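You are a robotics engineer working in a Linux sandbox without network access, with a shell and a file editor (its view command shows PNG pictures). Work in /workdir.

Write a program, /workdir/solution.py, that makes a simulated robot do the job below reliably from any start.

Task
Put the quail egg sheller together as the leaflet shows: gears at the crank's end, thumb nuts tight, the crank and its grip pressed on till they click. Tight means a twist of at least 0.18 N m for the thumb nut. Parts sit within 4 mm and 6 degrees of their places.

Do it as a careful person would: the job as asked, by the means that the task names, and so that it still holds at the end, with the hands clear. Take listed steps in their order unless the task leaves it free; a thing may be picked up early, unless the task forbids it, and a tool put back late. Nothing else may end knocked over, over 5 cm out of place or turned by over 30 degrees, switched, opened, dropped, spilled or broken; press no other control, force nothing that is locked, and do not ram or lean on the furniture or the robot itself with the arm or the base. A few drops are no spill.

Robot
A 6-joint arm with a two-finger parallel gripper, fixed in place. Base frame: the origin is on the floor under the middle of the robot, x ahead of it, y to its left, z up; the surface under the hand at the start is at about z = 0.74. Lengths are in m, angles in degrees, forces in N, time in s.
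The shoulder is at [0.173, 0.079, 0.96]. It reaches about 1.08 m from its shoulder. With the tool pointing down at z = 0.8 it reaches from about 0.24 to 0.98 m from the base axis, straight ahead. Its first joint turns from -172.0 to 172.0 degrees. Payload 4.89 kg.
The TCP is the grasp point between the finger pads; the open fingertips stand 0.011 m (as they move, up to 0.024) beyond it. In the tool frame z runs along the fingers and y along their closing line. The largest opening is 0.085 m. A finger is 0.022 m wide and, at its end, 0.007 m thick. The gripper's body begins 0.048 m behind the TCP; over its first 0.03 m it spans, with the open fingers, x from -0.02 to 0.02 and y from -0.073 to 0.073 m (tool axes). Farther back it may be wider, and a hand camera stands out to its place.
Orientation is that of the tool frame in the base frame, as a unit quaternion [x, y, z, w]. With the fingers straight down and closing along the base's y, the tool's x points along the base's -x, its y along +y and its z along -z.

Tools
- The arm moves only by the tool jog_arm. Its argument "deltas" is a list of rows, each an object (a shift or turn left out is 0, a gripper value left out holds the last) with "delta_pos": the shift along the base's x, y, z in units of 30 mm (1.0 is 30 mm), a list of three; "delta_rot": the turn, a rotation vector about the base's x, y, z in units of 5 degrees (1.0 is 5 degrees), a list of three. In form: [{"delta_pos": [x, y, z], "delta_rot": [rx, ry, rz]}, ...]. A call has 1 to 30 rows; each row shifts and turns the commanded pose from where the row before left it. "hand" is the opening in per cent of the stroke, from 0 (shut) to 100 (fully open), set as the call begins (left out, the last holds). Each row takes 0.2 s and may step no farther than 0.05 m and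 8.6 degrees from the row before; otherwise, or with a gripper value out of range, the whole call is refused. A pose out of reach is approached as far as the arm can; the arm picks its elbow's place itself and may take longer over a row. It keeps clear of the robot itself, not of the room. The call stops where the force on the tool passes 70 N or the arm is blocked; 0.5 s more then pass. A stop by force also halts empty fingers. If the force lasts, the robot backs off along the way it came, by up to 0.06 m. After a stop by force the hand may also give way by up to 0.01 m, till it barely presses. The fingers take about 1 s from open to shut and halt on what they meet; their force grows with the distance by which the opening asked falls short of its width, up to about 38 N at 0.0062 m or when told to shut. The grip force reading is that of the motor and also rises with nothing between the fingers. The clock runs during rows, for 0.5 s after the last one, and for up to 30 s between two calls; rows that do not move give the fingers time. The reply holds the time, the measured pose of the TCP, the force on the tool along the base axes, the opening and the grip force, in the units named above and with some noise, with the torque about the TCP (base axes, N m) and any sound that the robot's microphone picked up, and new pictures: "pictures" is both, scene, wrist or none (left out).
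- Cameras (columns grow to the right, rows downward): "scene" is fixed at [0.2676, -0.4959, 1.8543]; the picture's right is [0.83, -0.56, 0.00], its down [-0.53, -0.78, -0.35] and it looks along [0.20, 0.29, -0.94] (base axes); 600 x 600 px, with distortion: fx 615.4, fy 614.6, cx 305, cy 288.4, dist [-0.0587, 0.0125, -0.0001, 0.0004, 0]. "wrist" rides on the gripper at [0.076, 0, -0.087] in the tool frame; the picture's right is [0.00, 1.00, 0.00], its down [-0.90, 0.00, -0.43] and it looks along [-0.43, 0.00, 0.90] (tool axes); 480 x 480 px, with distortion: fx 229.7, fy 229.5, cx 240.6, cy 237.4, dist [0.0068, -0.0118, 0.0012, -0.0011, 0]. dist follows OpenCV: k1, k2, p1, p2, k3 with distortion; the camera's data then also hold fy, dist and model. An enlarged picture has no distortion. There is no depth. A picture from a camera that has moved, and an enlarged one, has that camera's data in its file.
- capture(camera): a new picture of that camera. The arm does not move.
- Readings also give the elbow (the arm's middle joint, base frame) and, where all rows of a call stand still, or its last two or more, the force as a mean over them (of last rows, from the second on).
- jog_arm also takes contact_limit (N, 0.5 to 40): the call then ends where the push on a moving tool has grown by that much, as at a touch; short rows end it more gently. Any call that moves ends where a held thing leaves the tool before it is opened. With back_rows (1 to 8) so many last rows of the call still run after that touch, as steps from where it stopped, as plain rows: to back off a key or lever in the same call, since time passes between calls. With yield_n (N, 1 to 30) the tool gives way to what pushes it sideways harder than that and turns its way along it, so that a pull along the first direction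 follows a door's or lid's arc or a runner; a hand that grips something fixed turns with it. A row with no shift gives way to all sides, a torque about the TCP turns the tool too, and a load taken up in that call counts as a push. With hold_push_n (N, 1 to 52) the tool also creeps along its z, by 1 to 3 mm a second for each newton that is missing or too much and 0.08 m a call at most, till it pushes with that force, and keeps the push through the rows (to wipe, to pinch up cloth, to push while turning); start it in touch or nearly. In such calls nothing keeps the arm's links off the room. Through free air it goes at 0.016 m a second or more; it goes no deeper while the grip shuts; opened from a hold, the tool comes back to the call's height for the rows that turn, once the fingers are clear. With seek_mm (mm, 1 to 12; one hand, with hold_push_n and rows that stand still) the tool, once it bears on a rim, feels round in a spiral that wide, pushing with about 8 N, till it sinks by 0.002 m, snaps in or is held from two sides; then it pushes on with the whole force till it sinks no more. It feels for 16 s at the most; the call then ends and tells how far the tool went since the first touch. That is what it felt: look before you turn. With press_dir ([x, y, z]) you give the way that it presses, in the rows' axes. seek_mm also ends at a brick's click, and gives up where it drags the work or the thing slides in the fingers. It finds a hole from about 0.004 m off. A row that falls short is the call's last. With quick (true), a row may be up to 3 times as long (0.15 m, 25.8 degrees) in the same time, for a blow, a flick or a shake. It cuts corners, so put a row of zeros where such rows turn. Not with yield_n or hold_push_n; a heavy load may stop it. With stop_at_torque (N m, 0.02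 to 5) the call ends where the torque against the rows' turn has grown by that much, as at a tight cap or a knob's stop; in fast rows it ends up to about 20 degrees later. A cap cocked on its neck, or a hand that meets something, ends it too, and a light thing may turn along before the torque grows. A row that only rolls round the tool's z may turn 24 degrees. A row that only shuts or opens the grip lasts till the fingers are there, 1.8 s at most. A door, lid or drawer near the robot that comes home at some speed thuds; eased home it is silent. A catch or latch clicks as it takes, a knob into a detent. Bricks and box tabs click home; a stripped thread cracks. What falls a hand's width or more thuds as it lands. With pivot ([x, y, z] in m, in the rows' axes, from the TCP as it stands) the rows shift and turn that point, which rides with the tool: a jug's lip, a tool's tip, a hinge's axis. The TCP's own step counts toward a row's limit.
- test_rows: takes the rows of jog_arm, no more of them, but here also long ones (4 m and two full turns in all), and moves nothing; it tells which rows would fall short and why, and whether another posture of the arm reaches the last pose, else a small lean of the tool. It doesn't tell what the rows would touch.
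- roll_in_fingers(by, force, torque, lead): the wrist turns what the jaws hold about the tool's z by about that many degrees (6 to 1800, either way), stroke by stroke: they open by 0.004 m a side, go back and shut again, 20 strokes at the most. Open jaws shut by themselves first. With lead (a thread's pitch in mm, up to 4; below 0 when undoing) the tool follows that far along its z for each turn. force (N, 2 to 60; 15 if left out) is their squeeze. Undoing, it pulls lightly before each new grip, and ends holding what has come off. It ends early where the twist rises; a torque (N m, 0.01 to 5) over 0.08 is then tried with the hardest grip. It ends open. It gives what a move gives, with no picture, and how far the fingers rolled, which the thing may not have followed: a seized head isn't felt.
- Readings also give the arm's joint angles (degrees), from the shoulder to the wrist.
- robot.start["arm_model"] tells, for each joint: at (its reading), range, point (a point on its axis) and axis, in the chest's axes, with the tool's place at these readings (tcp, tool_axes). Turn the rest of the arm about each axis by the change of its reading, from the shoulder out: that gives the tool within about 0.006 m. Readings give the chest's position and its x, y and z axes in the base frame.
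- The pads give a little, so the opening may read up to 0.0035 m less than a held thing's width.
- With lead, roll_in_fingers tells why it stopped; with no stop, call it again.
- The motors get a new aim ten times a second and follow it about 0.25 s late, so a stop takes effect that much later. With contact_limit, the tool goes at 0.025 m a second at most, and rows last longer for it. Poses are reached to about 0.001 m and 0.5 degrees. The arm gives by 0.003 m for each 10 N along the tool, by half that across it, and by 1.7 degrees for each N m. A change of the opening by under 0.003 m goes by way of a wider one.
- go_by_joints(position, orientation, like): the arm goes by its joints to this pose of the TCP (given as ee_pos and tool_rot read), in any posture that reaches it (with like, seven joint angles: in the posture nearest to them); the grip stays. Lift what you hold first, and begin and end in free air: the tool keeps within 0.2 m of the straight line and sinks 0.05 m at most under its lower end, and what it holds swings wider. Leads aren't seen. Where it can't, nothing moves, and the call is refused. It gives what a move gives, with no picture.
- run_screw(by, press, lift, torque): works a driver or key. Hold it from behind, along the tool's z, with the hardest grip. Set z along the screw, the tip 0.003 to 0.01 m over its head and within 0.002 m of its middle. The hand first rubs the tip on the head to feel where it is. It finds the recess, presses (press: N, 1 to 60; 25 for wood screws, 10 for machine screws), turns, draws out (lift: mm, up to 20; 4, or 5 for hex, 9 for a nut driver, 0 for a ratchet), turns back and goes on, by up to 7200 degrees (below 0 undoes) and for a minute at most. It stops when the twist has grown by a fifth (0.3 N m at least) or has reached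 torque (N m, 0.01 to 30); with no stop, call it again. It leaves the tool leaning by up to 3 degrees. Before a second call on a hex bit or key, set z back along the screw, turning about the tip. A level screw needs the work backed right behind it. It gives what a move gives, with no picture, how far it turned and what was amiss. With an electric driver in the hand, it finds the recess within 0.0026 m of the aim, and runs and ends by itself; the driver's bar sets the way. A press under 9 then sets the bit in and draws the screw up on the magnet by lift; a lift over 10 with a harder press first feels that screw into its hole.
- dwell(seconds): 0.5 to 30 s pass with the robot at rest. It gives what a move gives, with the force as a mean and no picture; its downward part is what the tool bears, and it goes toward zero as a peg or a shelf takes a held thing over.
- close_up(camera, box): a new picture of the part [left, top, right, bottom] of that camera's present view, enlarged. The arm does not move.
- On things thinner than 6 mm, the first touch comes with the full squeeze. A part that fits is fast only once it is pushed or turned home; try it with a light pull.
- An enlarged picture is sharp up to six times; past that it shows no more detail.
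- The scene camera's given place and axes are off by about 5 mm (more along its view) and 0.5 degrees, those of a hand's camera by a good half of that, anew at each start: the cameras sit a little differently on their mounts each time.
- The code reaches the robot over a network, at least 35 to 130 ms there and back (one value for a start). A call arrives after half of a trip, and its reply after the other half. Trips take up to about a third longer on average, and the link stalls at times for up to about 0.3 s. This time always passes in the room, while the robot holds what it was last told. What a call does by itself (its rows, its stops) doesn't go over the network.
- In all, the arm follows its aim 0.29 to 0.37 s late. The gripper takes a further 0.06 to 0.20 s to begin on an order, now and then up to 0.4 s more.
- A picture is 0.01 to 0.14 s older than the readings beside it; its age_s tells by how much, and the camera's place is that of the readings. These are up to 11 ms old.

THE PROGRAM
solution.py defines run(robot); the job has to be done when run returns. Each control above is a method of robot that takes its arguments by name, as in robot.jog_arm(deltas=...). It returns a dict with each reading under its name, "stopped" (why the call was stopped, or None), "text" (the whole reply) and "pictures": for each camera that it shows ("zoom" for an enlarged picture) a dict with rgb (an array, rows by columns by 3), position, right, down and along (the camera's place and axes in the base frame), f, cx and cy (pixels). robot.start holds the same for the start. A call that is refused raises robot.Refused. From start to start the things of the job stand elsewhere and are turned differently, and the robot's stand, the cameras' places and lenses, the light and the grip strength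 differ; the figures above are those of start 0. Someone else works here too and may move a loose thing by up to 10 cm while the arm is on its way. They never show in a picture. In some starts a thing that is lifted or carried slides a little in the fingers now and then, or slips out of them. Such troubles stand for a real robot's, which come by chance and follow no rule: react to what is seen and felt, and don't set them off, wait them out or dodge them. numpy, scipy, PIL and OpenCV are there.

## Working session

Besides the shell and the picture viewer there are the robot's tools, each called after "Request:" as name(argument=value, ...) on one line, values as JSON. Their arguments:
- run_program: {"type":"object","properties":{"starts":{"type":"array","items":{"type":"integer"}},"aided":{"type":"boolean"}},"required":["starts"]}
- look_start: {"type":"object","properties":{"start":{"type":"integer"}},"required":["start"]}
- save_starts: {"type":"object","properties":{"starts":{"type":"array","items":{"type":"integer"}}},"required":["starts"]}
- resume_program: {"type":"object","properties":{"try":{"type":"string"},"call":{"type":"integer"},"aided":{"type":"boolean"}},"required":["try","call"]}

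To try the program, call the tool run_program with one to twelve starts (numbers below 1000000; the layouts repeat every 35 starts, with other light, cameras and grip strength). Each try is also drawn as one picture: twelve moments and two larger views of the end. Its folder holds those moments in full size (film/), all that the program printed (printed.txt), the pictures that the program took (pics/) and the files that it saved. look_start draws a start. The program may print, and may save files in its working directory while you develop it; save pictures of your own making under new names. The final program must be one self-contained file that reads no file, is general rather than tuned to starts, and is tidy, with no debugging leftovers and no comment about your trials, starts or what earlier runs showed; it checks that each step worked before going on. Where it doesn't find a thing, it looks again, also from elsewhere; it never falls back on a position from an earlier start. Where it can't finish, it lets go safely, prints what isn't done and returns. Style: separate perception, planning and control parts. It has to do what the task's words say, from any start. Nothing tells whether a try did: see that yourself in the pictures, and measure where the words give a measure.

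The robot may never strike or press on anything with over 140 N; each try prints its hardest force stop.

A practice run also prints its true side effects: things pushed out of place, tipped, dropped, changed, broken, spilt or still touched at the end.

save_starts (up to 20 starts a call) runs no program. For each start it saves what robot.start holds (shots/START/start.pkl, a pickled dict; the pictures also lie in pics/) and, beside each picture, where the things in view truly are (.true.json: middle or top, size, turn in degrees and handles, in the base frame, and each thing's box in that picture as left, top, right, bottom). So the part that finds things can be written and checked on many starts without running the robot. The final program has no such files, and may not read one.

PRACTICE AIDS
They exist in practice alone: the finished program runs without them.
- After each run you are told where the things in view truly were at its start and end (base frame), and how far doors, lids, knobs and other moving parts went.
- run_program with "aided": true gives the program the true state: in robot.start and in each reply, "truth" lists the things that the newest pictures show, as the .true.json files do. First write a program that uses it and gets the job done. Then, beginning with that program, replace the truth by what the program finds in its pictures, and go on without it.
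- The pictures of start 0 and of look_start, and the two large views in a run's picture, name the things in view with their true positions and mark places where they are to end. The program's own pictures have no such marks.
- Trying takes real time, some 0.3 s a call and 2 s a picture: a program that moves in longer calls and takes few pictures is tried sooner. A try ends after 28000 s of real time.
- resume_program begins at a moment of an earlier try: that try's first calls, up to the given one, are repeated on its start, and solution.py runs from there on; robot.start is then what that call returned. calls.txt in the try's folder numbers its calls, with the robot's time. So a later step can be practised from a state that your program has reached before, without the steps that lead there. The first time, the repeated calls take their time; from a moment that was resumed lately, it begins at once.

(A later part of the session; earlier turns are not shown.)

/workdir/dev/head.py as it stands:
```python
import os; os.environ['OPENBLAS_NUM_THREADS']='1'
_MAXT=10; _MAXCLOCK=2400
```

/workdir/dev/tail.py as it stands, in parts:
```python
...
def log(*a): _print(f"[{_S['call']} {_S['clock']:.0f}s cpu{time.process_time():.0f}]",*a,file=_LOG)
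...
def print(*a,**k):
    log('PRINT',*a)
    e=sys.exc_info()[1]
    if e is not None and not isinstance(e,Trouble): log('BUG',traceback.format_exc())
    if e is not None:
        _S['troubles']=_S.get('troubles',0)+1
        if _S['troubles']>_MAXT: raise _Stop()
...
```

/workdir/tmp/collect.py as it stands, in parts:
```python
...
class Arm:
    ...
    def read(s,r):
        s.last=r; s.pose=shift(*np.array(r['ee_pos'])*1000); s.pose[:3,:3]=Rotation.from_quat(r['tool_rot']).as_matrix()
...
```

```bash
cd /workdir; cat > tmp/drift.py <<'E'
import re,glob,numpy as np,collections
np.set_printoptions(precision=2,suppress=True)
A=[]
for f in sorted(glob.glob('runs/01[5679]_*/log.txt')):
    if '017_start15' in f: continue
    prev=None; E=[]
    for l in open(f):
        m=re.search(r'\. (\w+) (\d+) \[([^\]]*)\] (.*?)-> \[([^\]]*)\] F \[([^\]]*)\].* j\S+ ?(.*)',l)
        if not m:
            if '. roll' in l: prev=None
            continue
        d,p,F=(np.array(m[i].split(),float) for i in (3,5,6)); ok=not m[7].strip() and np.linalg.norm(F)<2.2 and 'hold' not in m[4]
        slow='contact_limit' in m[4] or np.linalg.norm(d)<8
        if ok and prev is not None and slow and np.linalg.norm(d[:2])<4: E.append(np.r_[p-prev-d,np.linalg.norm(d),int(m[2]),'contact' in m[4]])
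        prev=p if ok and slow else None
    A+=E
A=np.array(A)
for lo,hi in ((0,.05),(.05,.5),(.5,1),(1,2),(2,4),(4,8),(8,16),(16,26),(26,40),(40,200)):
    for c in (0,1):
        B=A[(A[:,3]>=lo)&(A[:,3]<hi)&(A[:,5]==c)]
        if len(B)>3: h=np.linalg.norm(B[:,:2],axis=1); print(lo,hi,c,len(B),'rows',B[:,4].mean().round(1),'std',B[:,:3].std(0),'pct',np.percentile(h,[50,90,99,100]))
O=collections.defaultdict(list)
for f in glob.glob('runs/01[5679]_*/log.txt'):
    for m in re.finditer(r'lower => (\w+) (\w+) calls (\d+) off \[([^\]]*)\]',open(f).read()): O[m[2]].append(np.linalg.norm(np.array(m[4].split(),float)[:2]))
for k in ('nut','crank','grip'): print(k,len(O[k]),np.percentile(O[k],[50,90]),np.sort(O[k])[-5:])
E
python tmp/drift.py; grep -h -A4 "lower => True grip" runs/01[5679]_*/log.txt | grep hold_push | sed 's/.*{/{/; s/->.*F/F/; s/T .*j[-0-9.]*//' | awk '{k=$2" "($0~/snap/)" "($0~/seek/); c[k]++} END{for(k in c)print k,c[k]}'; sed -n '/^\[502 /p' runs/019_start138/log.txt
```

```text
0 0.05 0 1224 rows 1.4 std [0.15 0.15 0.21] pct [0.1  0.22 0.98 1.34]
0.05 0.5 0 7 rows 1.6 std [0.77 0.45 0.49] pct [0.1  1.42 1.64 1.66]
0.5 1 0 5 rows 1.0 std [0.11 0.15 0.46] pct [0.22 0.26 0.28 0.28]
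0.5 1 1 12 rows 3.2 std [0.61 0.39 0.35] pct [0.72 0.94 0.98 0.98]
2 4 0 182 rows 2.0 std [0.54 0.54 0.5 ] pct [0.61 1.12 1.75 1.9 ]
2 4 1 8 rows 3.2 std [0.9  0.89 0.67] pct [1.02 1.88 2.49 2.56]
4 8 0 18 rows 1.3 std [0.61 0.55 0.83] pct [0.32 1.31 1.8  1.84]
8 16 1 13 rows 12.4 std [0.35 0.6  0.58] pct [0.42 1.1  1.37 1.4 ]
16 26 1 1384 rows 8.0 std [0.63 0.61 0.61] pct [0.67 1.35 2.14 3.47]
26 40 1 950 rows 12.6 std [0.7  0.7  0.87] pct [0.73 1.57 2.5  3.4 ]
40 200 1 168 rows 29.5 std [0.76 0.73 0.85] pct [0.72 1.73 2.81 3.52]
nut 81 [0.5 0.9] [0.94 1.   1.12 1.17 1.8 ]
crank 70 [0.71 1.17] [1.75 1.8  1.84 3.58 3.63]
grip 58 [0.71 1.57] [1.66 1.71 2.15 2.57 3.98]
14, 1 1 1
8} 1 0 42
8} 0 0 4
14} 1 0 2
[502 1284s cpu159]   . jog_ 8 [0. 0. 0.] {'hold_push_n': 14, 'seek_mm': 3} -> [ 589.8 -327.7  904. ] F [-0.1  0.1  7.8] T [-0.05, 0.03, 0.01] gap 18.2 j16.5 the tool went since the first touch: [0.0017, -0.0006, -0.0154] | heard: snap | row 8: it sank and bears again, or is held from two sides; the commanded pose is now the measured one
```

```bash
cd /workdir; p(){ grep -B$3 "PRINT.*$2" runs/019_start$1/log.txt | grep -v "take => " | sed 's/^\[[0-9]* //; s/ cpu[0-9]*\]//; s/  */ /g; s/\[ /[/g; s/ T \[[^]]*\]//' | cut -c1-190; echo; }; p 141 moved 5; grep -A22 "PRINT.*moved" runs/019_start141/log.txt | grep "study\|examine" | cut -c1-160; p 147 "did not close" 10; p 162 "go in" 44; p 168 "cannot be" 14
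```

```text
891s study => True nut q0.81 c[649.9 -371.4 758.5] yaw 173.8 up[0. -0. 57.3] true-est [0.1 0.4 -0.5] tilt 0 yaw -48.0
891s to_seat => width 27.4 gcost 0.0 [649.9 -371.4 779.3] lean[0. 0.] yaw -36 open 45 rise 0 cost 1.4 -> [592.1 -62.5 869.1] lean[-0. -0.] yaw -3 open 39 rise 0 cost 1.9
896s . jog_ 12 [-116. -27.7 -70.7] {'hand': 53.41} -> [649.7 -371.9 820.1] F [0.8 -0.4 0.9] gap 45.1 j-7.0 
896s PRINT second nut: the nut has been moved

[363 919s cpu199] examine 20 nut q0.02 c[ 658.4 -399.6  761.4] yaw -39.1 up[57.2  0.3  3.9] true-est [-62.4  50.6  -3.4] tilt 0 yaw -49.0
753s study => True nut q0.75 c[537.8 -489.2 758.4] yaw 22.0 up[0. 0. 57.3] true-est [0.2 -0.8 -0.4] tilt 0 yaw -90.0
753s to_seat => width 27.4 gcost 0.0 [537.8 -489.2 779.1] lean[0. -0.] yaw -38 open 45 rise 0 cost 1.4 -> [645.6 -159.8 868.8] lean[-0. 0.] yaw -16 open 39 rise 0 cost 1.9
758s . jog_ 10 [-38. -45.2 -106. ] {'hand': 53.41} -> [538. -489.5 821.5] F [1. 0. -0.5] gap 45.3 j-19.2 
760s . jog_ 4 [0.1 -0.1 -18. ] {'contact_limit': 5} -> [538.2 -489.4 802.8] F [-0.1 0. 0.2] gap 45.3 j-19.2 
762s . jog_ 10 [-0.1 0. -23.9] {'contact_limit': 5} -> [538. -489.3 778.9] F [0.4 -0.1 -0.8] gap 45.3 j-19.2 
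764s . jog_ 1 [0. 0. 0.] {'hand': 0.0} -> [538. -489.3 779. ] F [0.1 0. 0. ] gap 0.0 j-18.8 
766s . jog_ 1 [0. 0. 0.] {'hand': 53.41} -> [538. -489.3 779. ] F [-0.1 -0.1 0.1] gap 45.2 j-18.8 
768s . jog_ 6 [-0. -0. 30.] {'contact_limit': 10} -> [538.3 -489.6 809.3] F [0.6 -0.3 -0.5] gap 45.2 j-18.8 
768s PRINT second nut: the fingers did not close on the nut

513s look_at_held => pane q0.69 change [0.1 0.3 0. ] r[0. -0. -0.1] true-est [-0.1 1. -0. ] tilt 1 yaw 93.0
513s line_up => True seat change [-0.1 0.1 0. ] r[-0. -0. 0.]
513s lower to [682.6 -141.4 845.4] ((81.3,), -1.5, 45)
515s . jog_ 4 [-0.1 -0.1 0. ] {'contact_limit': 6} -> [681. -141.1 953.3] F [-0.1 0.1 -0.6] gap 2.8 j62.5 
522s . jog_ 30 [0.5 -0.1 -28.2] {'contact_limit': 2.2} -> [682.9 -139.8 926.9] F [-0.4 -0.2 0.3] gap 2.8 j62.7 row 29: TOUCH
523s . jog_ 4 [0. 0. -0.8] -> [682.9 -139.9 926.6] F [0.1 -0.2 1.7] gap 2.8 j62.6 
524s . jog_ 2 [0.5 -0.8 2.5] -> [683.5 -141.9 928.8] F [0. 0.5 -0.8] gap 2.8 j62.6 
526s . jog_ 30 [-0.1 -0.1 -35. ] {'contact_limit': 2.2} -> [683.2 -141.8 926.3] F [0. 0. -1.1] gap 2.8 j62.8 row 7: TOUCH
528s . jog_ 4 [0. 0. -0.8] -> [683.2 -141.9 926.4] F [-0.3 0.1 -0.3] gap 2.8 j62.8 
529s . jog_ 30 [-0. -0.1 -48.6] {'contact_limit': 2.2} -> [683.2 -141.9 925.8] F [0.9 -0.3 0.1] gap 2.8 j62.8 row 3: TOUCH
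530s . jog_ 4 [0. 0. -0.8] -> [682.6 -141.2 925.7] F [0.2 -0.2 -0.3] gap 2.8 j62.9 
532s . jog_ 30 [0.1 -0.4 -52. ] {'contact_limit': 2.2} -> [683.3 -141.5 924.9] F [-0.6 -0.5 -0.4] gap 2.8 j62.4 row 4: TOUCH
533s . jog_ 4 [0. 0. -0.8] -> [683.4 -141.6 925.2] F [0.1 -0.1 -0.6] gap 2.8 j62.4 
534s . jog_ 30 [-0.1 -0.4 -55.4] {'contact_limit': 2.2} -> [683.4 -141.5 924.8] F [-1.1 -0.4 0.2] gap 2.8 j62.4 row 2: TOUCH
536s . jog_ 4 [0. 0. -0.8] -> [683.4 -141.5 924.8] F [-0.1 -0.1 0.3] gap 2.8 j62.4 
537s . jog_ 2 [0.3 0.3 2.5] -> [683.3 -142.9 927.4] F [-0.4 0.7 -0.2] gap 2.8 j62.3 
539s . jog_ 30 [0.1 0.4 -45.2] {'contact_limit': 2.2} -> [684. -141.9 924.5] F [0. -0.3 0.3] gap 2.8 j62.4 row 7: TOUCH
540s . jog_ 4 [0. 0. -0.8] -> [683.5 -142.3 924.1] F [-0.1 0. 1.6] gap 2.8 j62.5 
541s . jog_ 2 [-1.4 -0.8 2.5] -> [682.6 -142.9 925.7] F [-0.3 0.7 -0.9] gap 2.8 j62.5 
543s . jog_ 30 [-0.1 0.2 -48.6] {'contact_limit': 2.2} -> [682.7 -142.7 923.9] F [-0.4 0.1 -1.2] gap 2.8 j62.4 row 6: TOUCH
544s . jog_ 4 [0. 0. -0.8] -> [682.4 -143.2 923.9] F [0.3 -0.1 -0.2] gap 2.8 j62.3 
546s . jog_ 30 [-0.1 0.3 -65.6] {'contact_limit': 2.2} -> [682. -142.7 923.6] F [0.3 0.6 0.2] gap 2.8 j62.2 row 3: TOUCH
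547s . jog_ 4 [0. 0. -0.8] -> [681.6 -142. 923.2] F [0.7 -0.9 1.7] gap 2.8 j62.2 
548s . jog_ 2 [1.7 0.3 2.5] -> [683.4 -142.6 925.9] F [0.2 0.8 -0.1] gap 2.8 j62.8 
550s . jog_ 30 [0.2 0.1 -52. ] {'contact_limit': 2.2} -> [684.1 -141.6 923.1] F [0.7 0. -0.6] gap 2.8 j62.9 row 7: TOUCH
552s . jog_ 4 [0. 0. -0.8] -> [684.2 -141.7 923.2] F [0.2 -0.1 -0.2] gap 2.8 j62.9 
553s . jog_ 30 [-0.1 -0.1 -65.6] {'contact_limit': 2.2} -> [683.4 -142.2 922.8] F [0.3 0.2 -0.9] gap 2.8 j62.6 row 4: TOUCH
555s . jog_ 4 [0. 0. -0.8] -> [683.5 -142.2 922.9] F [-0. -0.2 -0.9] gap 2.8 j62.6 
556s . jog_ 30 [0.1 -0.1 -65.6] {'contact_limit': 2.2} -> [683.6 -142. 922.6] F [0.8 0.5 -0.2] gap 2.8 j62.6 row 3: TOUCH
557s . jog_ 4 [0. 0. -0.8] -> [684. -141.7 922.4] F [-0.4 -0.5 1.9] gap 3.2 j62.3 
558s . jog_ 2 [-1.3 -0.9 2.5] -> [683.2 -142.5 924.2] F [-0.1 -0.4 -0.5] gap 2.8 j62.2 
560s . jog_ 30 [-0.2 -0.1 -62.2] {'contact_limit': 2.2} -> [682.7 -142.8 922.4] F [0.4 -0.2 -0.7] gap 2.8 j62.1 row 6: TOUCH
562s . jog_ 4 [0. 0. -0.8] -> [682.7 -142.8 922.4] F [-0. 0.3 -0.2] gap 2.8 j62.1 
563s . jog_ 30 [-0. -0. -62.2] {'contact_limit': 2.2} -> [682.2 -143.5 921.9] F [0.3 -0.2 -1.2] gap 2.8 j62.2 row 4: TOUCH
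564s . jog_ 4 [0. 0. -0.8] -> [682.6 -143.3 921.6] F [0. -0.5 2.2] gap 2.8 j62.3 
565s . jog_ 2 [0.9 -0. 2.5] -> [683.4 -142.4 922.7] F [-0.1 0.4 -0.2] gap 2.8 j62.6 
567s . jog_ 30 [0. -0.2 -65.6] {'contact_limit': 2.2} -> [683.5 -142.4 922.2] F [-0.9 0.1 0.1] gap 2.8 j62.5 row 5: TOUCH
568s . jog_ 4 [0. 0. -0.8] -> [683.5 -142.6 921.8] F [-0. -1. 1.9] gap 2.8 j62.5 
570s . jog_ 2 [-0.4 -0.8 2.5] -> [682.6 -143.1 922.8] F [0.2 0.6 0.3] gap 2.8 j62.4 
572s . jog_ 30 [0.1 -0.2 -62.2] {'contact_limit': 2.2} -> [682.4 -144.8 921.3] F [0.1 0. 0.4] gap 2.8 j62.3 row 7: TOUCH
573s . jog_ 4 [0. 0. -0.8] -> [682. -145.4 920.9] F [0.7 0.2 1.2] gap 2.8 j62.1 
574s . jog_ 2 [0.3 0.5 2.5] -> [682.6 -144.5 923.3] F [0.5 0.1 -0.3] gap 2.8 j62.3 
576s . jog_ 30 [0.1 0.2 -65.6] {'contact_limit': 2.2} -> [683.2 -143.7 921.4] F [0.4 0.5 0.4] gap 2.8 j62.5 row 6: TOUCH
576s lower => False pane calls 40 off [0.6 -2.3 76. ]
576s PRINT second pane: it does not go in

203s . jog_ 4 [0. 0. -0.8] -> [605.4 -132.5 789.6] F [-0.2 -0.1 -0. ] gap 2.8 j-117.2 
204s . jog_ 2 [-0.5 -0.7 2.5] -> [604.9 -133.2 791.6] F [-0.4 -0.8 -0.1] gap 2.8 j-117.6 
206s . jog_ 17 [0. 0.1 -9.8] {'contact_limit': 2.2} -> [605.2 -132.8 789.2] F [-0.2 0.5 0.7] gap 2.8 j-117.3 row 7: TOUCH
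206s lower => False pan calls 29 off [0.7 0.9 6. ]
211s . jog_ 19 [0. 0. 82.3] {'contact_limit': 9} -> [604.7 -132.8 871.3] F [0.8 0.1 -1. ] gap 2.8 j-117.3 
213s . jog_ 7 [108.9 55.6 55.1] -> [713. -76.6 925.1] F [0. 0.9 -1.5] gap 2.8 j-108.3 
216s . jog_ 7 [-219.9 -2.9 0.1] -> [492.9 -79.7 925.7] F [-0.1 0.4 -0.6] gap 2.8 j-117.9 
216s track_sheller => moved 0.5 frame q0.65 c[632.3 -112. 800.3] yaw -89.3 up[0. -0. 57.3] true-est [0.7 0. -3.3] tilt 0 yaw -89.0
218s . jog_ 7 [111. -53.9 -35.9] -> [604.7 -134. 889.9] F [-0.8 -0.2 -0.8] gap 2.8 j-117.7 
218s look_at_held => pan q0.74 change [-0.2 0.5 1.2] r[-2.6 0.1 0.1] true-est [-0.1 -0.3 -2.2] tilt 2 yaw -89.0
218s line_up => True seat change [0.1 0.1 -0. ] r[-0. 0. 0.]
218s PRINT pan: it cannot be fitted as it lies in the fingers
```

```bash
cd /workdir && ls && wc -l src/*.py && cat build.sh && cat dev/ed.py
```

```text
build.sh
data
dev
old
pics
runs
shots
solution.py
src
start0
tmp
   199 src/a_geometry.py
   161 src/b_shapes.py
   101 src/b_tkinds.py
   209 src/c_view.py
   341 src/d_search.py
    71 src/e_eye.py
   180 src/f_kin.py
   301 src/g_grasp.py
   292 src/h_arm.py
   347 src/i_job.py
  2202 total
#!/bin/bash
cd /workdir
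if [ "$1" = final ]; then cat src/*.py > solution.py; else cat dev/head.py src/*.py dev/tail.py $1 > solution.py; fi
python -m py_compile solution.py && rm -rf __pycache__ && wc -l solution.py
def sub(f,a,b):
    f=f if '/' in f else next(__import__('glob').iglob(f'/workdir/src/{f}*.py'))
    s=open(f).read(); assert s.count(a)==1,(f,s.count(a),a); open(f,'w').write(s.replace(a,b))
def between(f,a,b,new):
    f=f if '/' in f else next(__import__('glob').iglob(f'/workdir/src/{f}*.py'))
    s=open(f).read(); i=s.index(a); j=s.index(b,i+1) if b else len(s); open(f,'w').write(s[:i]+new+s[j:])
```

```bash
cd /workdir && cat src/i_job.py
```

```text
# ==================================================================================================
# The job
# ==================================================================================================

SURE = 0.42                     # the quality from which a thing counts as seen
TIGHTENING = 0.24               # N m: the twist given to a nut, which has to bear 0.18
PITCH = 1.0                     # of the studs' thread
OUTLOOKS = ((576, 0), (620, 110), (520, -110))
TROUBLES = (Trouble, ValueError, IndexError, cv2.error)


class Scout:
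    """Moves the camera about to find things, and keeps the world up to date."""

    def __init__(self, hand):
        self.hand, self.arm, self.world = hand, hand.arm, hand.world
        self.mirages = []       # things that seemed to be there from afar, and were not

    def overview(self, x, sideways):
        """Pictures of the whole table from high above."""
        views, places = [], np.array([-520, -180, 160]) + sideways
        for y in places if self.arm.pose[1, 3] < places[1] else places[::-1]:
            for pitch, lefts in ((0, (0, 7 / 16)), (-25, (7 / 32,)))[:2 if y == places[1] else 1]:
                tool = tool_pose((x, y, self.world.table + 493), 0, pitch)
                while self.arm.kinematics.posture(tool) is None and tool[0, 3] > 400:
                    tool[:2, 3] *= 0.97
                self.hand.go(tool, FULL_GAP)
                screens = [apply(self.arm.pose, screen) for screen in self.hand.screens()]
                views += [self.hand.eye.take((left, 0), 9 / 16, screens) for left in lefts]
        return views

    def chart(self, views, kind=None):
        if kind and kind.name == "leaflet":
            return Chart(views, (550, -500), (1100, 200), self.world.table, 4, kind.shape.radius)
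        return Chart(views, (270, -850), (920, 420), self.world.table, 3, 200)

    def first_look(self):
        """Finds the frame, calibrates the camera on it, and then finds all the other things."""
        world = self.world
        self.arm.line(shift(z=max(world.table + 400 - self.arm.pose[2, 3], 0)) @ self.arm.aim, opening=FULL_GAP)
        for outlook in OUTLOOKS:
            views = self.overview(*outlook)
            if not world.seated:
                frames = spot(self.chart(views), views, KINDS["frame"], [], 1)[:2]
                frame = next((frame for frame in frames if self.calibrate(frame, views)), None)
                if frame is None:
                    continue
                world.things, world.seated = [frame], {"frame": frame}
            self.take_stock(views)
            seen = [thing.kind for thing in world.things if thing.quality >= SURE or not thing.kind.level]
            if all(seen.count(kind) == kind.count for kind in KINDS.values() if kind.long):
                break
        if not world.seated:
            raise Trouble("the sheller's frame is not to be seen")

    def calibrate(self, frame, views):
        """Finds how the camera sits, and the table's height, from views of the frame; gives whether it could."""
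        poses = []
        for yaw, pitch, aside in ((-90, 0, 0.3), (0, 24, 0), (0, -28, 0), (90, 0, 0.3), (90, 0, -0.3), (-90, 0, -0.3)):
            tool = tool_pose((0, 0, 0), yaw + heading(frame.centre), pitch)
            tool = shift(*frame.centre - apply(tool @ CAMERA_IN_TOOL, 330 * unit([aside, -0.35, 1]))) @ tool
            tool[2, 3] = max(tool[2, 3], self.world.table + 300)
            if self.arm.kinematics.posture(tool) is not None:
                poses.append(tool)
        near, mount = self.hand.visit(poses, frame.points, 20), self.hand.eye.mount
        frame.pose = refine(views + near, frame.kind.shape, frame.pose, spreads=(5, 4, 3, 2, 1, 0.5, 0.3),
                            count=500, mount=mount)
        frame.quality = quality(near, frame.kind, frame.pose)
        if frame.quality < SURE:
            mount.offset = np.eye(4)
            return False
        self.world.table = apply(frame.pose, (-22, 0, 0))[2]
        frame.pose = shift(*frame.pose[:2, 3], self.world.table) @ turn(Z * heading(frame.pose[:3, 0]))
        return True

    def take_stock(self, views, thorough=()):
        """Keeps the loose things that the views bear out, and searches the views for the others."""
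        world, chart = self.world, self.chart(views)
        for thing in world.without(*world.seated.values()):
            again = confirm(views, thing.kind, [thing.pose], world.without(thing), world.table)
            if not (thing.quality >= SURE if thing.kind.level else again and again[0].quality > 0.3):
                world.things.remove(thing)
        for kind in KINDS.values():
            wanted = kind.count - len(world.all(kind.name))
            if wanted:
                mirages = [thing for thing in self.mirages if thing.kind is kind]
                found = spot(self.chart(views, kind) if kind.name == "leaflet" else chart, views, kind, world.things,
                             wanted + len(mirages), kind.name in thorough)
                found.sort(key=lambda thing: sum(length(thing.centre - other.centre) < 15 for other in mirages))
                world.things += [thing for thing in found if thing.quality > 0.2][:wanted]
        world.stale = False

    def study(self, thing):
        """Looks closely at a thing, and round it if it is gone, to learn just how it lies; gives whether it could."""
        world = self.world
        for reach in (20, 130, 20)[not thing.quality:]:
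            views = self.hand.look_round(thing, reach + 10)
            found = examine(views, thing, world.without(thing), world.table, reach)
            if found.quality >= (SURE if reach == 20 else 0.25):
                thing.pose, thing.quality = found.pose, found.quality
                if reach == 20:
                    return True
            elif reach > 20:
                break
        return False

    def find(self, step):
        """A loose part for a step, looking again and from elsewhere if need be."""
        world = self.world

        def urgency(thing):
            """A fallen part comes first, then one by the seat, then the nearer one, but of the panes the rear one."""
            away = length(thing.centre - step.seat(world)[:3, 3]) > 90
            return bool(thing.quality), away, -thing.centre[0] if thing.kind.thin else thing.centre[0]

        for outlook in (None, *OUTLOOKS)[world.stale:]:
            if outlook:
                views = self.overview(*outlook)
                self.look_at_sheller()
                self.take_stock(views, [step.kind])
            thing = min(world.loose(step.kind), key=urgency, default=None)
            if thing and self.study(thing):
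                return thing
            if thing:
                world.things.remove(thing)
                self.mirages.append(thing)
        raise Trouble(f"the {step.kind} is not to be found")

    def track_sheller(self, views):
        """Brings the sheller's pose up to date; gives how far it has moved."""
        world, sheller = self.world, self.world.sheller()
        shape, screens = sheller.kind.shape, screens_near(sheller, world.without(*world.seated.values()))
        pose = refine(views, shape, sheller.pose, screens, LEVEL, count=1000)
        sheller.quality = support(views, shape, pose, screens, count=1000)
        if sheller.quality < SURE:
            found = examine(views, sheller, [], world.table, 130)
            if found.quality > sheller.quality:
                pose, sheller.quality = refine(views, shape, found.pose, screens, LEVEL, count=1000), found.quality
        world.frame.quality = sheller.quality
        if sheller.quality < 0.3:
            world.stale = True
            raise Trouble("the sheller is not where it was")
        world.move_sheller(pose)
        return length(apply(pose, shape.corners) - apply(sheller.pose, shape.corners)).max()

    def look_at_sheller(self):
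        """Views of the whole sheller, whose pose is brought up to date."""
        self.track_sheller(self.hand.look_round(self.world.frame, 110))
        views = self.hand.look_round(self.world.frame, 45)
        self.track_sheller(views)
        return views

    def look_in_seat(self, step, views):
        """Notes it if the views show that a part lost from the fingers has fallen into its seat."""
        world, seat = self.world, step.seat(self.world)
        for thing in (thing for thing in world.loose(step.kind) if not thing.quality):
            seen = on_seat(views, thing.kind, seat, seat, screens_near(Thing(thing.kind, seat), world.without(thing)))
            if seen.quality > (0.52 if "grey" in thing.kind.paint else 0.35):
                thing.pose, thing.quality = seen.pose, seen.quality
                return

    def line_up(self, step, views):
        """From just over its seat, measures the held part and what it goes on; gives whether that is still there."""
        world, view = self.world, self.hand.look_at_held()
        sheller, base = world.sheller(), world.seated[step.base]
        if view.shows(sheller.points[:400]).mean() < 0.1 and world.held.kind.long:
            return True
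        pose = refine([view], sheller.kind.shape, sheller.pose, (), Doubt((0.5, 0.5, 0.1), (0.02, 0.02, 0.05)),
                      (1, 0.5, 0.3), 1000)
        if support([view], sheller.kind.shape, pose, spread=0.8, count=1000) < 0.2:
            return False
        if base is world.frame:
            world.move_sheller(blend(sheller.pose, pose, 0.5))
        else:
            pose = refine([*views, view, view], base.kind.shape, base.pose, screens_near(base, world.without()),
                          Doubt((1, 1, 0.2), (0.3, 0.3, 3)), (1, 0.5, 0.3))
            base.pose = base.kind.nearest_like(pose, base.pose)
        return True


class Fitter:
    """Puts the parts in their places, one step after the other."""

    def __init__(self, hand, scout):
        self.hand, self.scout = hand, scout
        self.arm, self.world, self.planner = hand.arm, hand.world, hand.planner
        self.spoilt = []        # the grasps already tried in this step
        self.shifted = []       # and the neighbours already moved out of the way

    def do(self, step):
        """Fits one part, trying again after whatever goes wrong."""
        self.spoilt, self.shifted, troubles, troubled = [], [], [], False
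        for _ in range(12):
            try:
                if troubled:
                    self.scout.look_in_seat(step, self.scout.look_at_sheller())
                thing, troubled = self.scout.find(step), False
                if self.fit(step, thing):
                    self.world.seated[step.name] = thing
                    return
            except TROUBLES as trouble:
                print(f"{step.name}: {trouble}")
                self.hand.let_go()
                self.world.stale |= troubles.count(str(trouble)) > 1
                troubles, troubled = troubles + [str(trouble)], True
        raise Trouble(f"the {step.name} could not be fitted")

    def fit(self, step, thing):
        """Brings a part to its seat, or else a move nearer to that; gives whether it sits."""
        hand, kind, seat = self.hand, thing.kind, step.seat(self.world)
        if not step.finish and np.less(kind.apart(thing.pose, seat), (3, 5)).all():
            thing.pose = kind.nearest_like(thing.pose, seat)
            return True
        reaches = self.planner.to_seat(thing, step, self.spoilt)
        if reaches is None:
            self.make_way(step, thing)
            return False
        reach, there = reaches[0], inverse(seat) @ thing.pose
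        self.spoilt.append(reach.grasp)
        hand.take(thing, reach)
        started = length(there[:2, 3]) < 6 and there[2, 3] < step.gates[0] - 4 and there[2, 2] > 0.98
        if not (step.finish and started):
            hand.lift()
            reach = self.insert(step, reaches[1])
        fast = self.screw() if step.finish == "screw" else self.click(step) if step.finish == "click" else True
        hand.release(max(reach.opening, self.arm.gap))
        if not self.sits(step, thing, hand.look_round(thing, 20)):
            raise Trouble("it does not sit in its place")
        if not fast:
            raise Trouble("it is not fast yet")
        return True

    def insert(self, step, reach):
        """Carries the held part to the sheller and lowers it till it is guided; gives the reach that it took."""
        hand, world, held = self.hand, self.world, self.world.held
        for _ in range(4):
            sheller = world.sheller()
            above = sheller.points[:, 2].max() + 12 - apply(reach.tool, hand.body())[:, 2].min()
            poses = self.planner.side_views(shift(z=above) @ reach.tool, hand.body(), hand.screens(), sheller)
            views = hand.visit(poses, sheller.points, 30)
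            moved = self.scout.track_sheller(views)
            reach = self.replan(step, reach)
            if moved > 15:
                continue
            hand.go(shift(z=step.gates[0] + 26) @ reach.tool)
            if not self.scout.line_up(step, views):
                continue
            reach = self.replan(step, reach)
            if hand.lower(reach.tool, step.gates, reach.rise or (4 if step.finish else -1.5), step.guided):
                return reach
            if held.kind.thin:
                break
            hand.lift()
        raise Trouble("it does not go in")

    def replan(self, step, reach):
        """The reach to the seat for the part as it now lies in the fingers."""
        reach = self.planner.seat_site(self.world.held, step, reach.pose).best(self.hand.grasp)
        if reach is None:
            raise Trouble("it cannot be fitted as it lies in the fingers")
        return reach

    def screw(self):
        """Runs the held nut down; gives whether a fresh grip with the tightening twist then hardly turns it."""
        for _ in range(10):
            stopped = self.arm.roll(1800, torque=TIGHTENING, lead=PITCH)
            if "torque asked" in stopped and self.arm.rolled < 20:
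                return True
            if "nothing" in stopped:
                break
        return False

    def click(self, step):
        """Presses the held part on; gives whether it clicked, or is home already."""
        arm, hand, kind = self.arm, self.hand, self.world.held.kind
        tool = kind.nearest_like(step.seat(self.world), arm.pose @ hand.hold) @ inverse(hand.hold)
        if turned(tool, arm.aim) > 2:
            arm.line(shift(z=arm.aim[2, 3] - tool[2, 3]) @ tool, 1, contact_limit=10)
        for force in (8, 14, 20, 24):
            stuck = force > 8 and arm.pose[2, 3] - tool[2, 3] > step.gates[0] - 3
            if arm.press(force, **({"seek_mm": 3} if stuck else {})):
                return True
            if arm.pose[2, 3] - tool[2, 3] < -4:
                break
        return abs(arm.pose[2, 3] - tool[2, 3]) < 3

    def sits(self, step, thing, views):
        """Whether the views show a part in its place; its pose is brought up to date."""
        kind, seat = thing.kind, step.seat(self.world)
        seen = on_seat(views, kind, seat, thing.pose, screens_near(thing, self.world.without()))
        thing.pose, thing.quality = kind.nearest_like(seen.pose, seat), seen.quality
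        return thing.quality > 0.35 and np.less(kind.apart(thing.pose, seat), (3, 4)).all()

    def make_way(self, step, thing):
        """Lays a part that cannot be fitted as it lies down in a better way, or takes a neighbour away from it."""
        world, skin = self.world, cKDTree(thing.points)
        for holder in world.all(thing.kind.holder) if thing.kind.props else ():
            self.scout.study(holder)
        gaps = {other: skin.query(other.points[:200])[0].min()
                for other in world.without(thing, *world.seated.values(), *self.shifted)
                if not (other.kind.level or other.kind.holder)}
        for other in [thing] + sorted((other for other in gaps if gaps[other] < 60), key=gaps.get):
            if other is thing:
                reaches = self.planner.to_free_place(thing, self.spoilt, step)
            else:
                reaches = self.scout.study(other) and self.planner.to_free_place(other, self.spoilt)
            if reaches:
                self.spoilt.append(reaches[0].grasp)
                self.hand.take(other, reaches[0])
                self.hand.lift()
                self.hand.put_down(reaches[1])
                self.shifted.append(other)
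                return
        world.stale = True
        raise Trouble("there is no way to take hold of it")

    def inspect(self, steps):
        """Looks the finished sheller over, and fits again any outer part that is no longer in its place."""
        views = self.scout.look_at_sheller()
        for top in (step for step in steps if step.kind in ("catcher", "stopper", "grip")):
            thing = self.world.seated[top.name]
            if not self.sits(top, thing, views) and not self.sits(top, thing, self.hand.look_round(thing, 20)):
                again = [step for step in steps if step.name in (top.base, top.name)]
                for step in again:
                    del self.world.seated[step.name]
                for step in again:
                    self.do(step)


def run(robot):
    hand = Hand(robot)
    scout, steps = Scout(hand), leaflet_steps(1)
    fitter = Fitter(hand, scout)
    try:
        scout.first_look()
        steps = leaflet_steps(1 if hand.world.frame.pose[0, 1] > 0 else -1)
        for step in steps:
            fitter.do(step)
        fitter.inspect(steps)
        print("The sheller is put together.")
    except TROUBLES as trouble:
        hand.let_go()
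        hand.withdraw()
        missing = [step.name for step in steps if step.name not in hand.world.seated]
        print(f"Stopped: {trouble}. Not done: {', '.join(missing) or 'the last look at the sheller'}.")
```

```bash
cd /workdir && cat src/h_arm.py
```

```text
# ==================================================================================================
# Control: the arm, and the hand with what it holds
# ==================================================================================================

class Trouble(Exception):
    """Something did not go as planned; the step can be tried again."""


class OutOfReach(Trouble):
    """The arm did not get to a pose, though it touched nothing."""


class Arm:
    """Moves the arm and the fingers, and keeps their latest readings."""

    def __init__(self, robot, kinematics):
        self.robot, self.kinematics = robot, kinematics
        self._read(robot.start)
        self.aim = self.pose        # the commanded pose, from which the next row goes on
        self.held_gap = None        # the opening at which the fingers shut on what they hold

    def _read(self, reply):
        self.pose = shift(*1000 * np.array(reply["ee_pos"]))
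        self.pose[:3, :3] = Rotation.from_quat(reply["tool_rot"]).as_matrix()
        self.gap = 1000 * reply["finger_gap"]
        self.force = np.array(reply.get("mean force", reply["contact_force"]))
        self.joints = np.array(reply["joint angles"])[self.kinematics.moving]
        self.heard, self.rolled = str(reply.get("heard", "")), reply.get("fingers rolled", 0.0)

    def _call(self, control, **arguments):
        try:
            reply = control(**arguments)
        except self.robot.Refused as refusal:
            raise Trouble(f"the robot refused a move ({refusal})") from refusal
        self._read(reply)
        return reply["stopped"] or ""

    def _unloaded(self):
        """Where the tool would be if nothing pushed on it."""
        along = self.pose[:3, 2]
        return shift(*-0.15 * (self.force + (self.force @ along) * along)) @ self.pose

    def _astray(self, aim):
        return length(self._unloaded()[:3, 3] - aim[:3, 3]) > 4 or turned(self.pose, aim) > 2

    def _aim_after(self, path, stopped, options):
        """The commanded pose after a call, from the rows and the readings together."""
        if "force on the tool changed" in stopped:
            return nearest_on(path, self.pose[:3, 3])
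        if stopped or self._astray(path[-1]) or "hold_push_n" in options:
            return self._unloaded()
        slow = "contact_limit" in options or length(path[-1][:3, 3] - path[0][:3, 3]) < 10
        return blend(path[-1], self.pose, 0.0 if length(self.force + Z) > 2.5 else 0.3 if slow else 0.08)

    def follow(self, poses, opening=None, **options):
        """Goes through the poses, a row for each; gives why it was stopped, if it was."""
        if opening is not None:
            options["hand"], self.held_gap = float(np.clip(100 * opening / FULL_GAP, 0, 100)), None
        for first in range(0, len(poses), 30):
            path = [self.aim, *poses[first:first + 30]]
            rows = [{"delta_pos": ((there[:3, 3] - here[:3, 3]) / 30).tolist(),
                     "delta_rot": (rotation_vector(there @ inverse(here)) / 5).tolist()}
                    for here, there in zip(path, path[1:])]
            stopped = self._call(self.robot.jog_arm, deltas=rows, **options)
            if not stopped and "hold_push_n" not in options and self._astray(path[-1]):
                stopped = self._call(self.robot.jog_arm, deltas=[{}] * 3)
            self.aim = self._aim_after(path, stopped, options)
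            if self.held_gap and self.gap < max(self.held_gap - 12, 0.4 * self.held_gap):
                self.held_gap = None
                raise Trouble("it has slipped out of the fingers")
            if stopped:
                return stopped
        return ""

    def line(self, goal, step=45.0, **options):
        return self.follow(straight(self.aim, goal, step), **options)

    def rest(self, rows, **options):
        return self.follow([self.aim] * rows, **options)

    def travel(self, goal, body, terrain, opening=None):
        """Goes to a pose over whatever stands between; the body is what rides with the tool."""
        joints = self.kinematics.posture(goal)
        if joints is None:
            raise OutOfReach("a pose is out of the arm's reach")
        for _ in range(2):
            change = joints - self.joints
            stopped = self.follow(route(self.aim, goal, change[0] - change[-1], body, terrain, 22) + [goal], opening)
            if length(goal[:3, 3] - self.pose[:3, 3]) < 6 and turned(goal, self.pose) < 3:
                return
            if "force" in stopped or "blocked" in stopped:
                raise Trouble(f"the arm met something ({stopped})")
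        raise OutOfReach("the arm did not arrive")

    def press(self, force, **options):
        """Pushes down with a force for a moment; gives whether a click was heard."""
        self.rest(8, hold_push_n=force, **options)
        return "snap" in self.heard or "click" in self.heard

    def ease_off(self):
        for _ in range(3):
            if length(self.force) > 3.5:
                self.follow([self.pose] * 3)

    def roll(self, angle, **options):
        """Turns what the fingers hold, stroke by stroke, and ends open; gives why it stopped, if it did."""
        stopped = self._call(self.robot.roll_in_fingers, by=angle, **options)
        self.aim, self.held_gap = self.pose, None
        return stopped


class Hand:
    """The arm with its camera and whatever it holds, moving among the known things."""

    def __init__(self, robot):
        kinematics = Kinematics(robot.start)
        self.arm, self.eye, self.world = Arm(robot, kinematics), Eye(robot), World()
        self.planner = Planner(kinematics, self.world, self.eye)
        self.hold = None        # the held part's pose in the tool frame
        self.taken = None       # the reach by which it was taken up

    @property
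    def grasp(self):
        return Grasp(inverse(self.hold), self.taken.grasp.width)

    def body(self):
        """Points of the hand and the held part, in the tool frame."""
        held = self.world.held
        if held is None:
            return np.concatenate([hand_points(FULL_GAP), hand_points(45), hand_points(10)])
        return np.concatenate([hand_points(round(self.arm.gap)), apply(self.hold, held.kind.shape.points[:400])])

    def screens(self, with_part=True):
        """What stands in the camera's view, in the tool frame."""
        held = self.world.held if with_part else None
        return [hand_triangles(self.arm.gap)] + ([apply(self.hold, held.kind.shape.triangles)] if held else [])

    def go(self, goal, opening=None):
        """Travels to a pose; the fingers open wider only once they are above everything."""
        arm, terrain = self.arm, self.planner.terrain()
        sunk = -terrain.headroom(apply(arm.aim, self.body()))
        if opening is not None and opening > arm.gap + 3 and sunk > 0:
            arm.line(shift(z=sunk) @ arm.aim, 20)
        arm.travel(goal, self.body(), terrain, opening)

    def shoot(self, points, margin, with_part=True):
        tool = self.arm.pose
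        return self.eye.shoot(tool, [apply(tool, screen) for screen in self.screens(with_part)], points[:300], margin)

    def visit(self, poses, points, margin, opening=None):
        """Pictures of some points from these poses, or from as near to them as the arm gets."""
        views, poses = [], list(poses)
        if not poses:
            raise Trouble("there is no place in reach to look from")
        while poses:
            poses.sort(key=lambda pose: length(pose[:3, 3] - self.arm.pose[:3, 3]) + 4 * turned(pose, self.arm.pose))
            with contextlib.suppress(OutOfReach):
                self.go(poses.pop(0), opening)
            views.append(self.shoot(points, margin))
        return views

    def look_round(self, thing, margin):
        """Pictures of a thing, and of a margin round it, from three sides."""
        poses = self.planner.viewpoints(thing, lean_and_yaw(self.arm.pose)[1], max(margin - 60, 0))
        return self.visit(poses, thing.points, margin, FULL_GAP)

    def take(self, thing, reach):
        """Grasps a thing, after a last look at it from just above."""
        arm, kind = self.arm, thing.kind
        self.go(reach.tool @ shift(z=-STAND_OFF), reach.opening)
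        view, screens = self.shoot(thing.points, 10), screens_near(thing, self.world.without())
        pose = refine([view], kind.shape, reach.pose, screens, Doubt((1, 1, 0.1), (0.05, 0.05, 0.3)), (1, 0.5, 0.3))
        if quality([view], kind, pose, screens) < 0.5 * thing.quality or kind.apart(pose, reach.pose)[0] > 3:
            raise Trouble(f"the {kind.name} has been moved")
        tool = blend(reach.pose, pose, 0.5) @ reach.grasp.pose
        touched = arm.line(tool @ shift(z=-24), 5, contact_limit=5) or arm.line(tool, 2.5, contact_limit=5)
        if not touched and length(arm.pose[:3, 3] - tool[:3, 3]) > 2:
            arm.follow([tool] * 3, contact_limit=5)
        if length(arm.pose[:3, 3] - tool[:3, 3]) > 3:
            arm.line(arm.aim @ shift(z=-30), 10)
            self.world.stale = True
            raise Trouble(f"the fingers met something on the way to the {kind.name}")
        if reach.grasp.by_edges and arm.line(shift(z=-7) @ arm.aim, 0.4, contact_limit=2.5):
            arm.line(shift(z=1.2) @ arm.aim)
        arm.rest(1, opening=0)
        self.world.held, self.taken, self.hold = thing, reach, inverse(reach.grasp.pose)
        self.hold[[0, 2], 3] += (inverse(arm.pose) @ tool)[[0, 2], 3]
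        if not max(reach.grasp.width - 5, 0.3 * reach.grasp.width) < arm.gap < reach.grasp.width + 4:
            self.release(reach.opening)
            raise Trouble(f"the fingers did not close on the {kind.name}")
        arm.held_gap = arm.gap

    def lift(self):
        """Draws the held part straight up, out of whatever is round it; lets go of it if it is stuck."""
        arm, start = self.arm, self.arm.aim
        sunk = -self.planner.terrain(0, 0).headroom(apply(start @ self.hold, self.world.held.kind.shape.points))
        if arm.line(shift(z=max(sunk + 8, 20)) @ start, 4.5, contact_limit=9):
            arm.line(start, 2, contact_limit=15)
            self.release(self.taken.opening)
            raise Trouble("it does not come up")

    def look_at_held(self):
        """Measures how the held part lies in the fingers; gives the view, which also shows what is under it."""
        arm, held = self.arm, self.world.held
        points = apply(arm.pose @ self.hold, held.kind.shape.points[:150])
        view = self.shoot(np.concatenate([points, points - 45 * Z]), 25, False)
        seen = in_fingers(view, held.kind, arm.pose @ self.hold, arm.pose @ shift(z=fingertip(arm.gap) - 6))
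        if seen.quality < 0.25:
            raise Trouble("it is not in the fingers as it was")
        held.pose, held.quality, self.hold = seen.pose, seen.quality, inverse(arm.pose) @ seen.pose
        view.screens.append(held.triangles)
        return view

    def lower(self, tool, gates, floor, guided):
        """Lowers the held part towards a tool pose, feeling for the gates; gives whether it is then guided."""
        arm, kind = self.arm, self.world.held.kind
        limit, pace, probe = (2.2, 0.6, 0.8) if kind.long and kind.axis is not Z else (4, 1, 1.2)
        nudge, pull, tried, depths = np.zeros(3), np.zeros(3), [], []

        def sink():
            top, aim = arm.aim[2, 3] - tool[2, 3], shift(*nudge) @ tool
            heights = descent(top, floor, (*gates, 0), pace, 12 if kind.thin else 2)
            return arm.follow([shift(z=height) @ aim for height in heights], contact_limit=limit)

        def back_off():
            raised = shift(z=2.5) @ arm.aim
            arm.follow([raised, shift(*nudge[:2], raised[2, 3] - tool[2, 3]) @ tool])

        above = shift(z=arm.aim[2, 3] - tool[2, 3]) @ tool
        arm.follow(straight(arm.aim, above, 5) + [above] * 3, contact_limit=6)
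        weight = arm.force
        for _ in range(24):
            if not sink() or arm.pose[2, 3] - tool[2, 3] < guided:
                return True
            arm.follow([shift(z=-probe) @ arm.aim] * 4)
            felt, height = arm.force - weight, arm.pose[2, 3] - tool[2, 3]
            if depths and height < min(depths) - 3:
                tried, depths = [], []
            if length(felt) < 0.7:
                continue
            tried, depths = tried + [nudge], depths + [height]
            if len(tried) > (7 if kind.long else 12):
                break
            pull = pull + np.clip(0.4 * felt, -1, 1) * (1, 1, 0)
            nudge = next_nudge(pull, tried)
            back_off()
        if tried:
            nudge = tried[np.argmin(depths)]
            back_off()
            sink()
        return arm.pose[2, 3] - tool[2, 3] < guided + 2.5

    def release(self, opening):
        """Opens the fingers and draws them back along themselves."""
        arm, thing = self.arm, self.world.held
        arm.ease_off()
        thing.pose, self.world.held = arm.pose @ self.hold, None
        arm.rest(1, opening=opening)
        arm.line(arm.aim @ shift(z=-30), 5, contact_limit=10)

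    def put_down(self, reach):
        """Sets the held part down gently at a reach's pose."""
        self.go(shift(z=40) @ reach.pose @ self.grasp.pose)
        with contextlib.suppress(Trouble):
            self.look_at_held()
        self.lower(reach.pose @ self.grasp.pose, (20, 14, 7) if self.world.held.kind.long else (5,), -12, 3)
        self.release(reach.opening)

    def let_go(self):
        """Gets the hand empty without letting anything fall, and notes where a lost part may lie."""
        arm, thing = self.arm, self.world.held
        if thing and arm.held_gap:
            with contextlib.suppress(Trouble):
                self.lift()
                sites = () if thing.kind.long else self.planner.open_sites(thing)
                self.put_down(next(filter(None, (site.best(self.grasp) for site in sites)), self.taken))
        if self.world.held and arm.held_gap:
            with contextlib.suppress(Trouble):
                arm.line(shift(z=self.world.table - arm.aim[2, 3]) @ arm.aim, 3, contact_limit=4)
                self.release(arm.gap + 8)
        if self.world.held:
            thing.pose, thing.quality = arm.pose @ self.hold, 0.0
            thing.pose = shift(z=-max(self.planner.terrain(0, 0).headroom(thing.points), 0)) @ thing.pose
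            self.world.held = None

    def withdraw(self):
        """Raises the empty hand clear of everything."""
        with contextlib.suppress(Trouble):
            room = self.planner.terrain().headroom(apply(self.arm.aim, self.body()))
            self.arm.line(shift(z=max(40 - room, 0)) @ self.arm.aim, 5, contact_limit=10)
```

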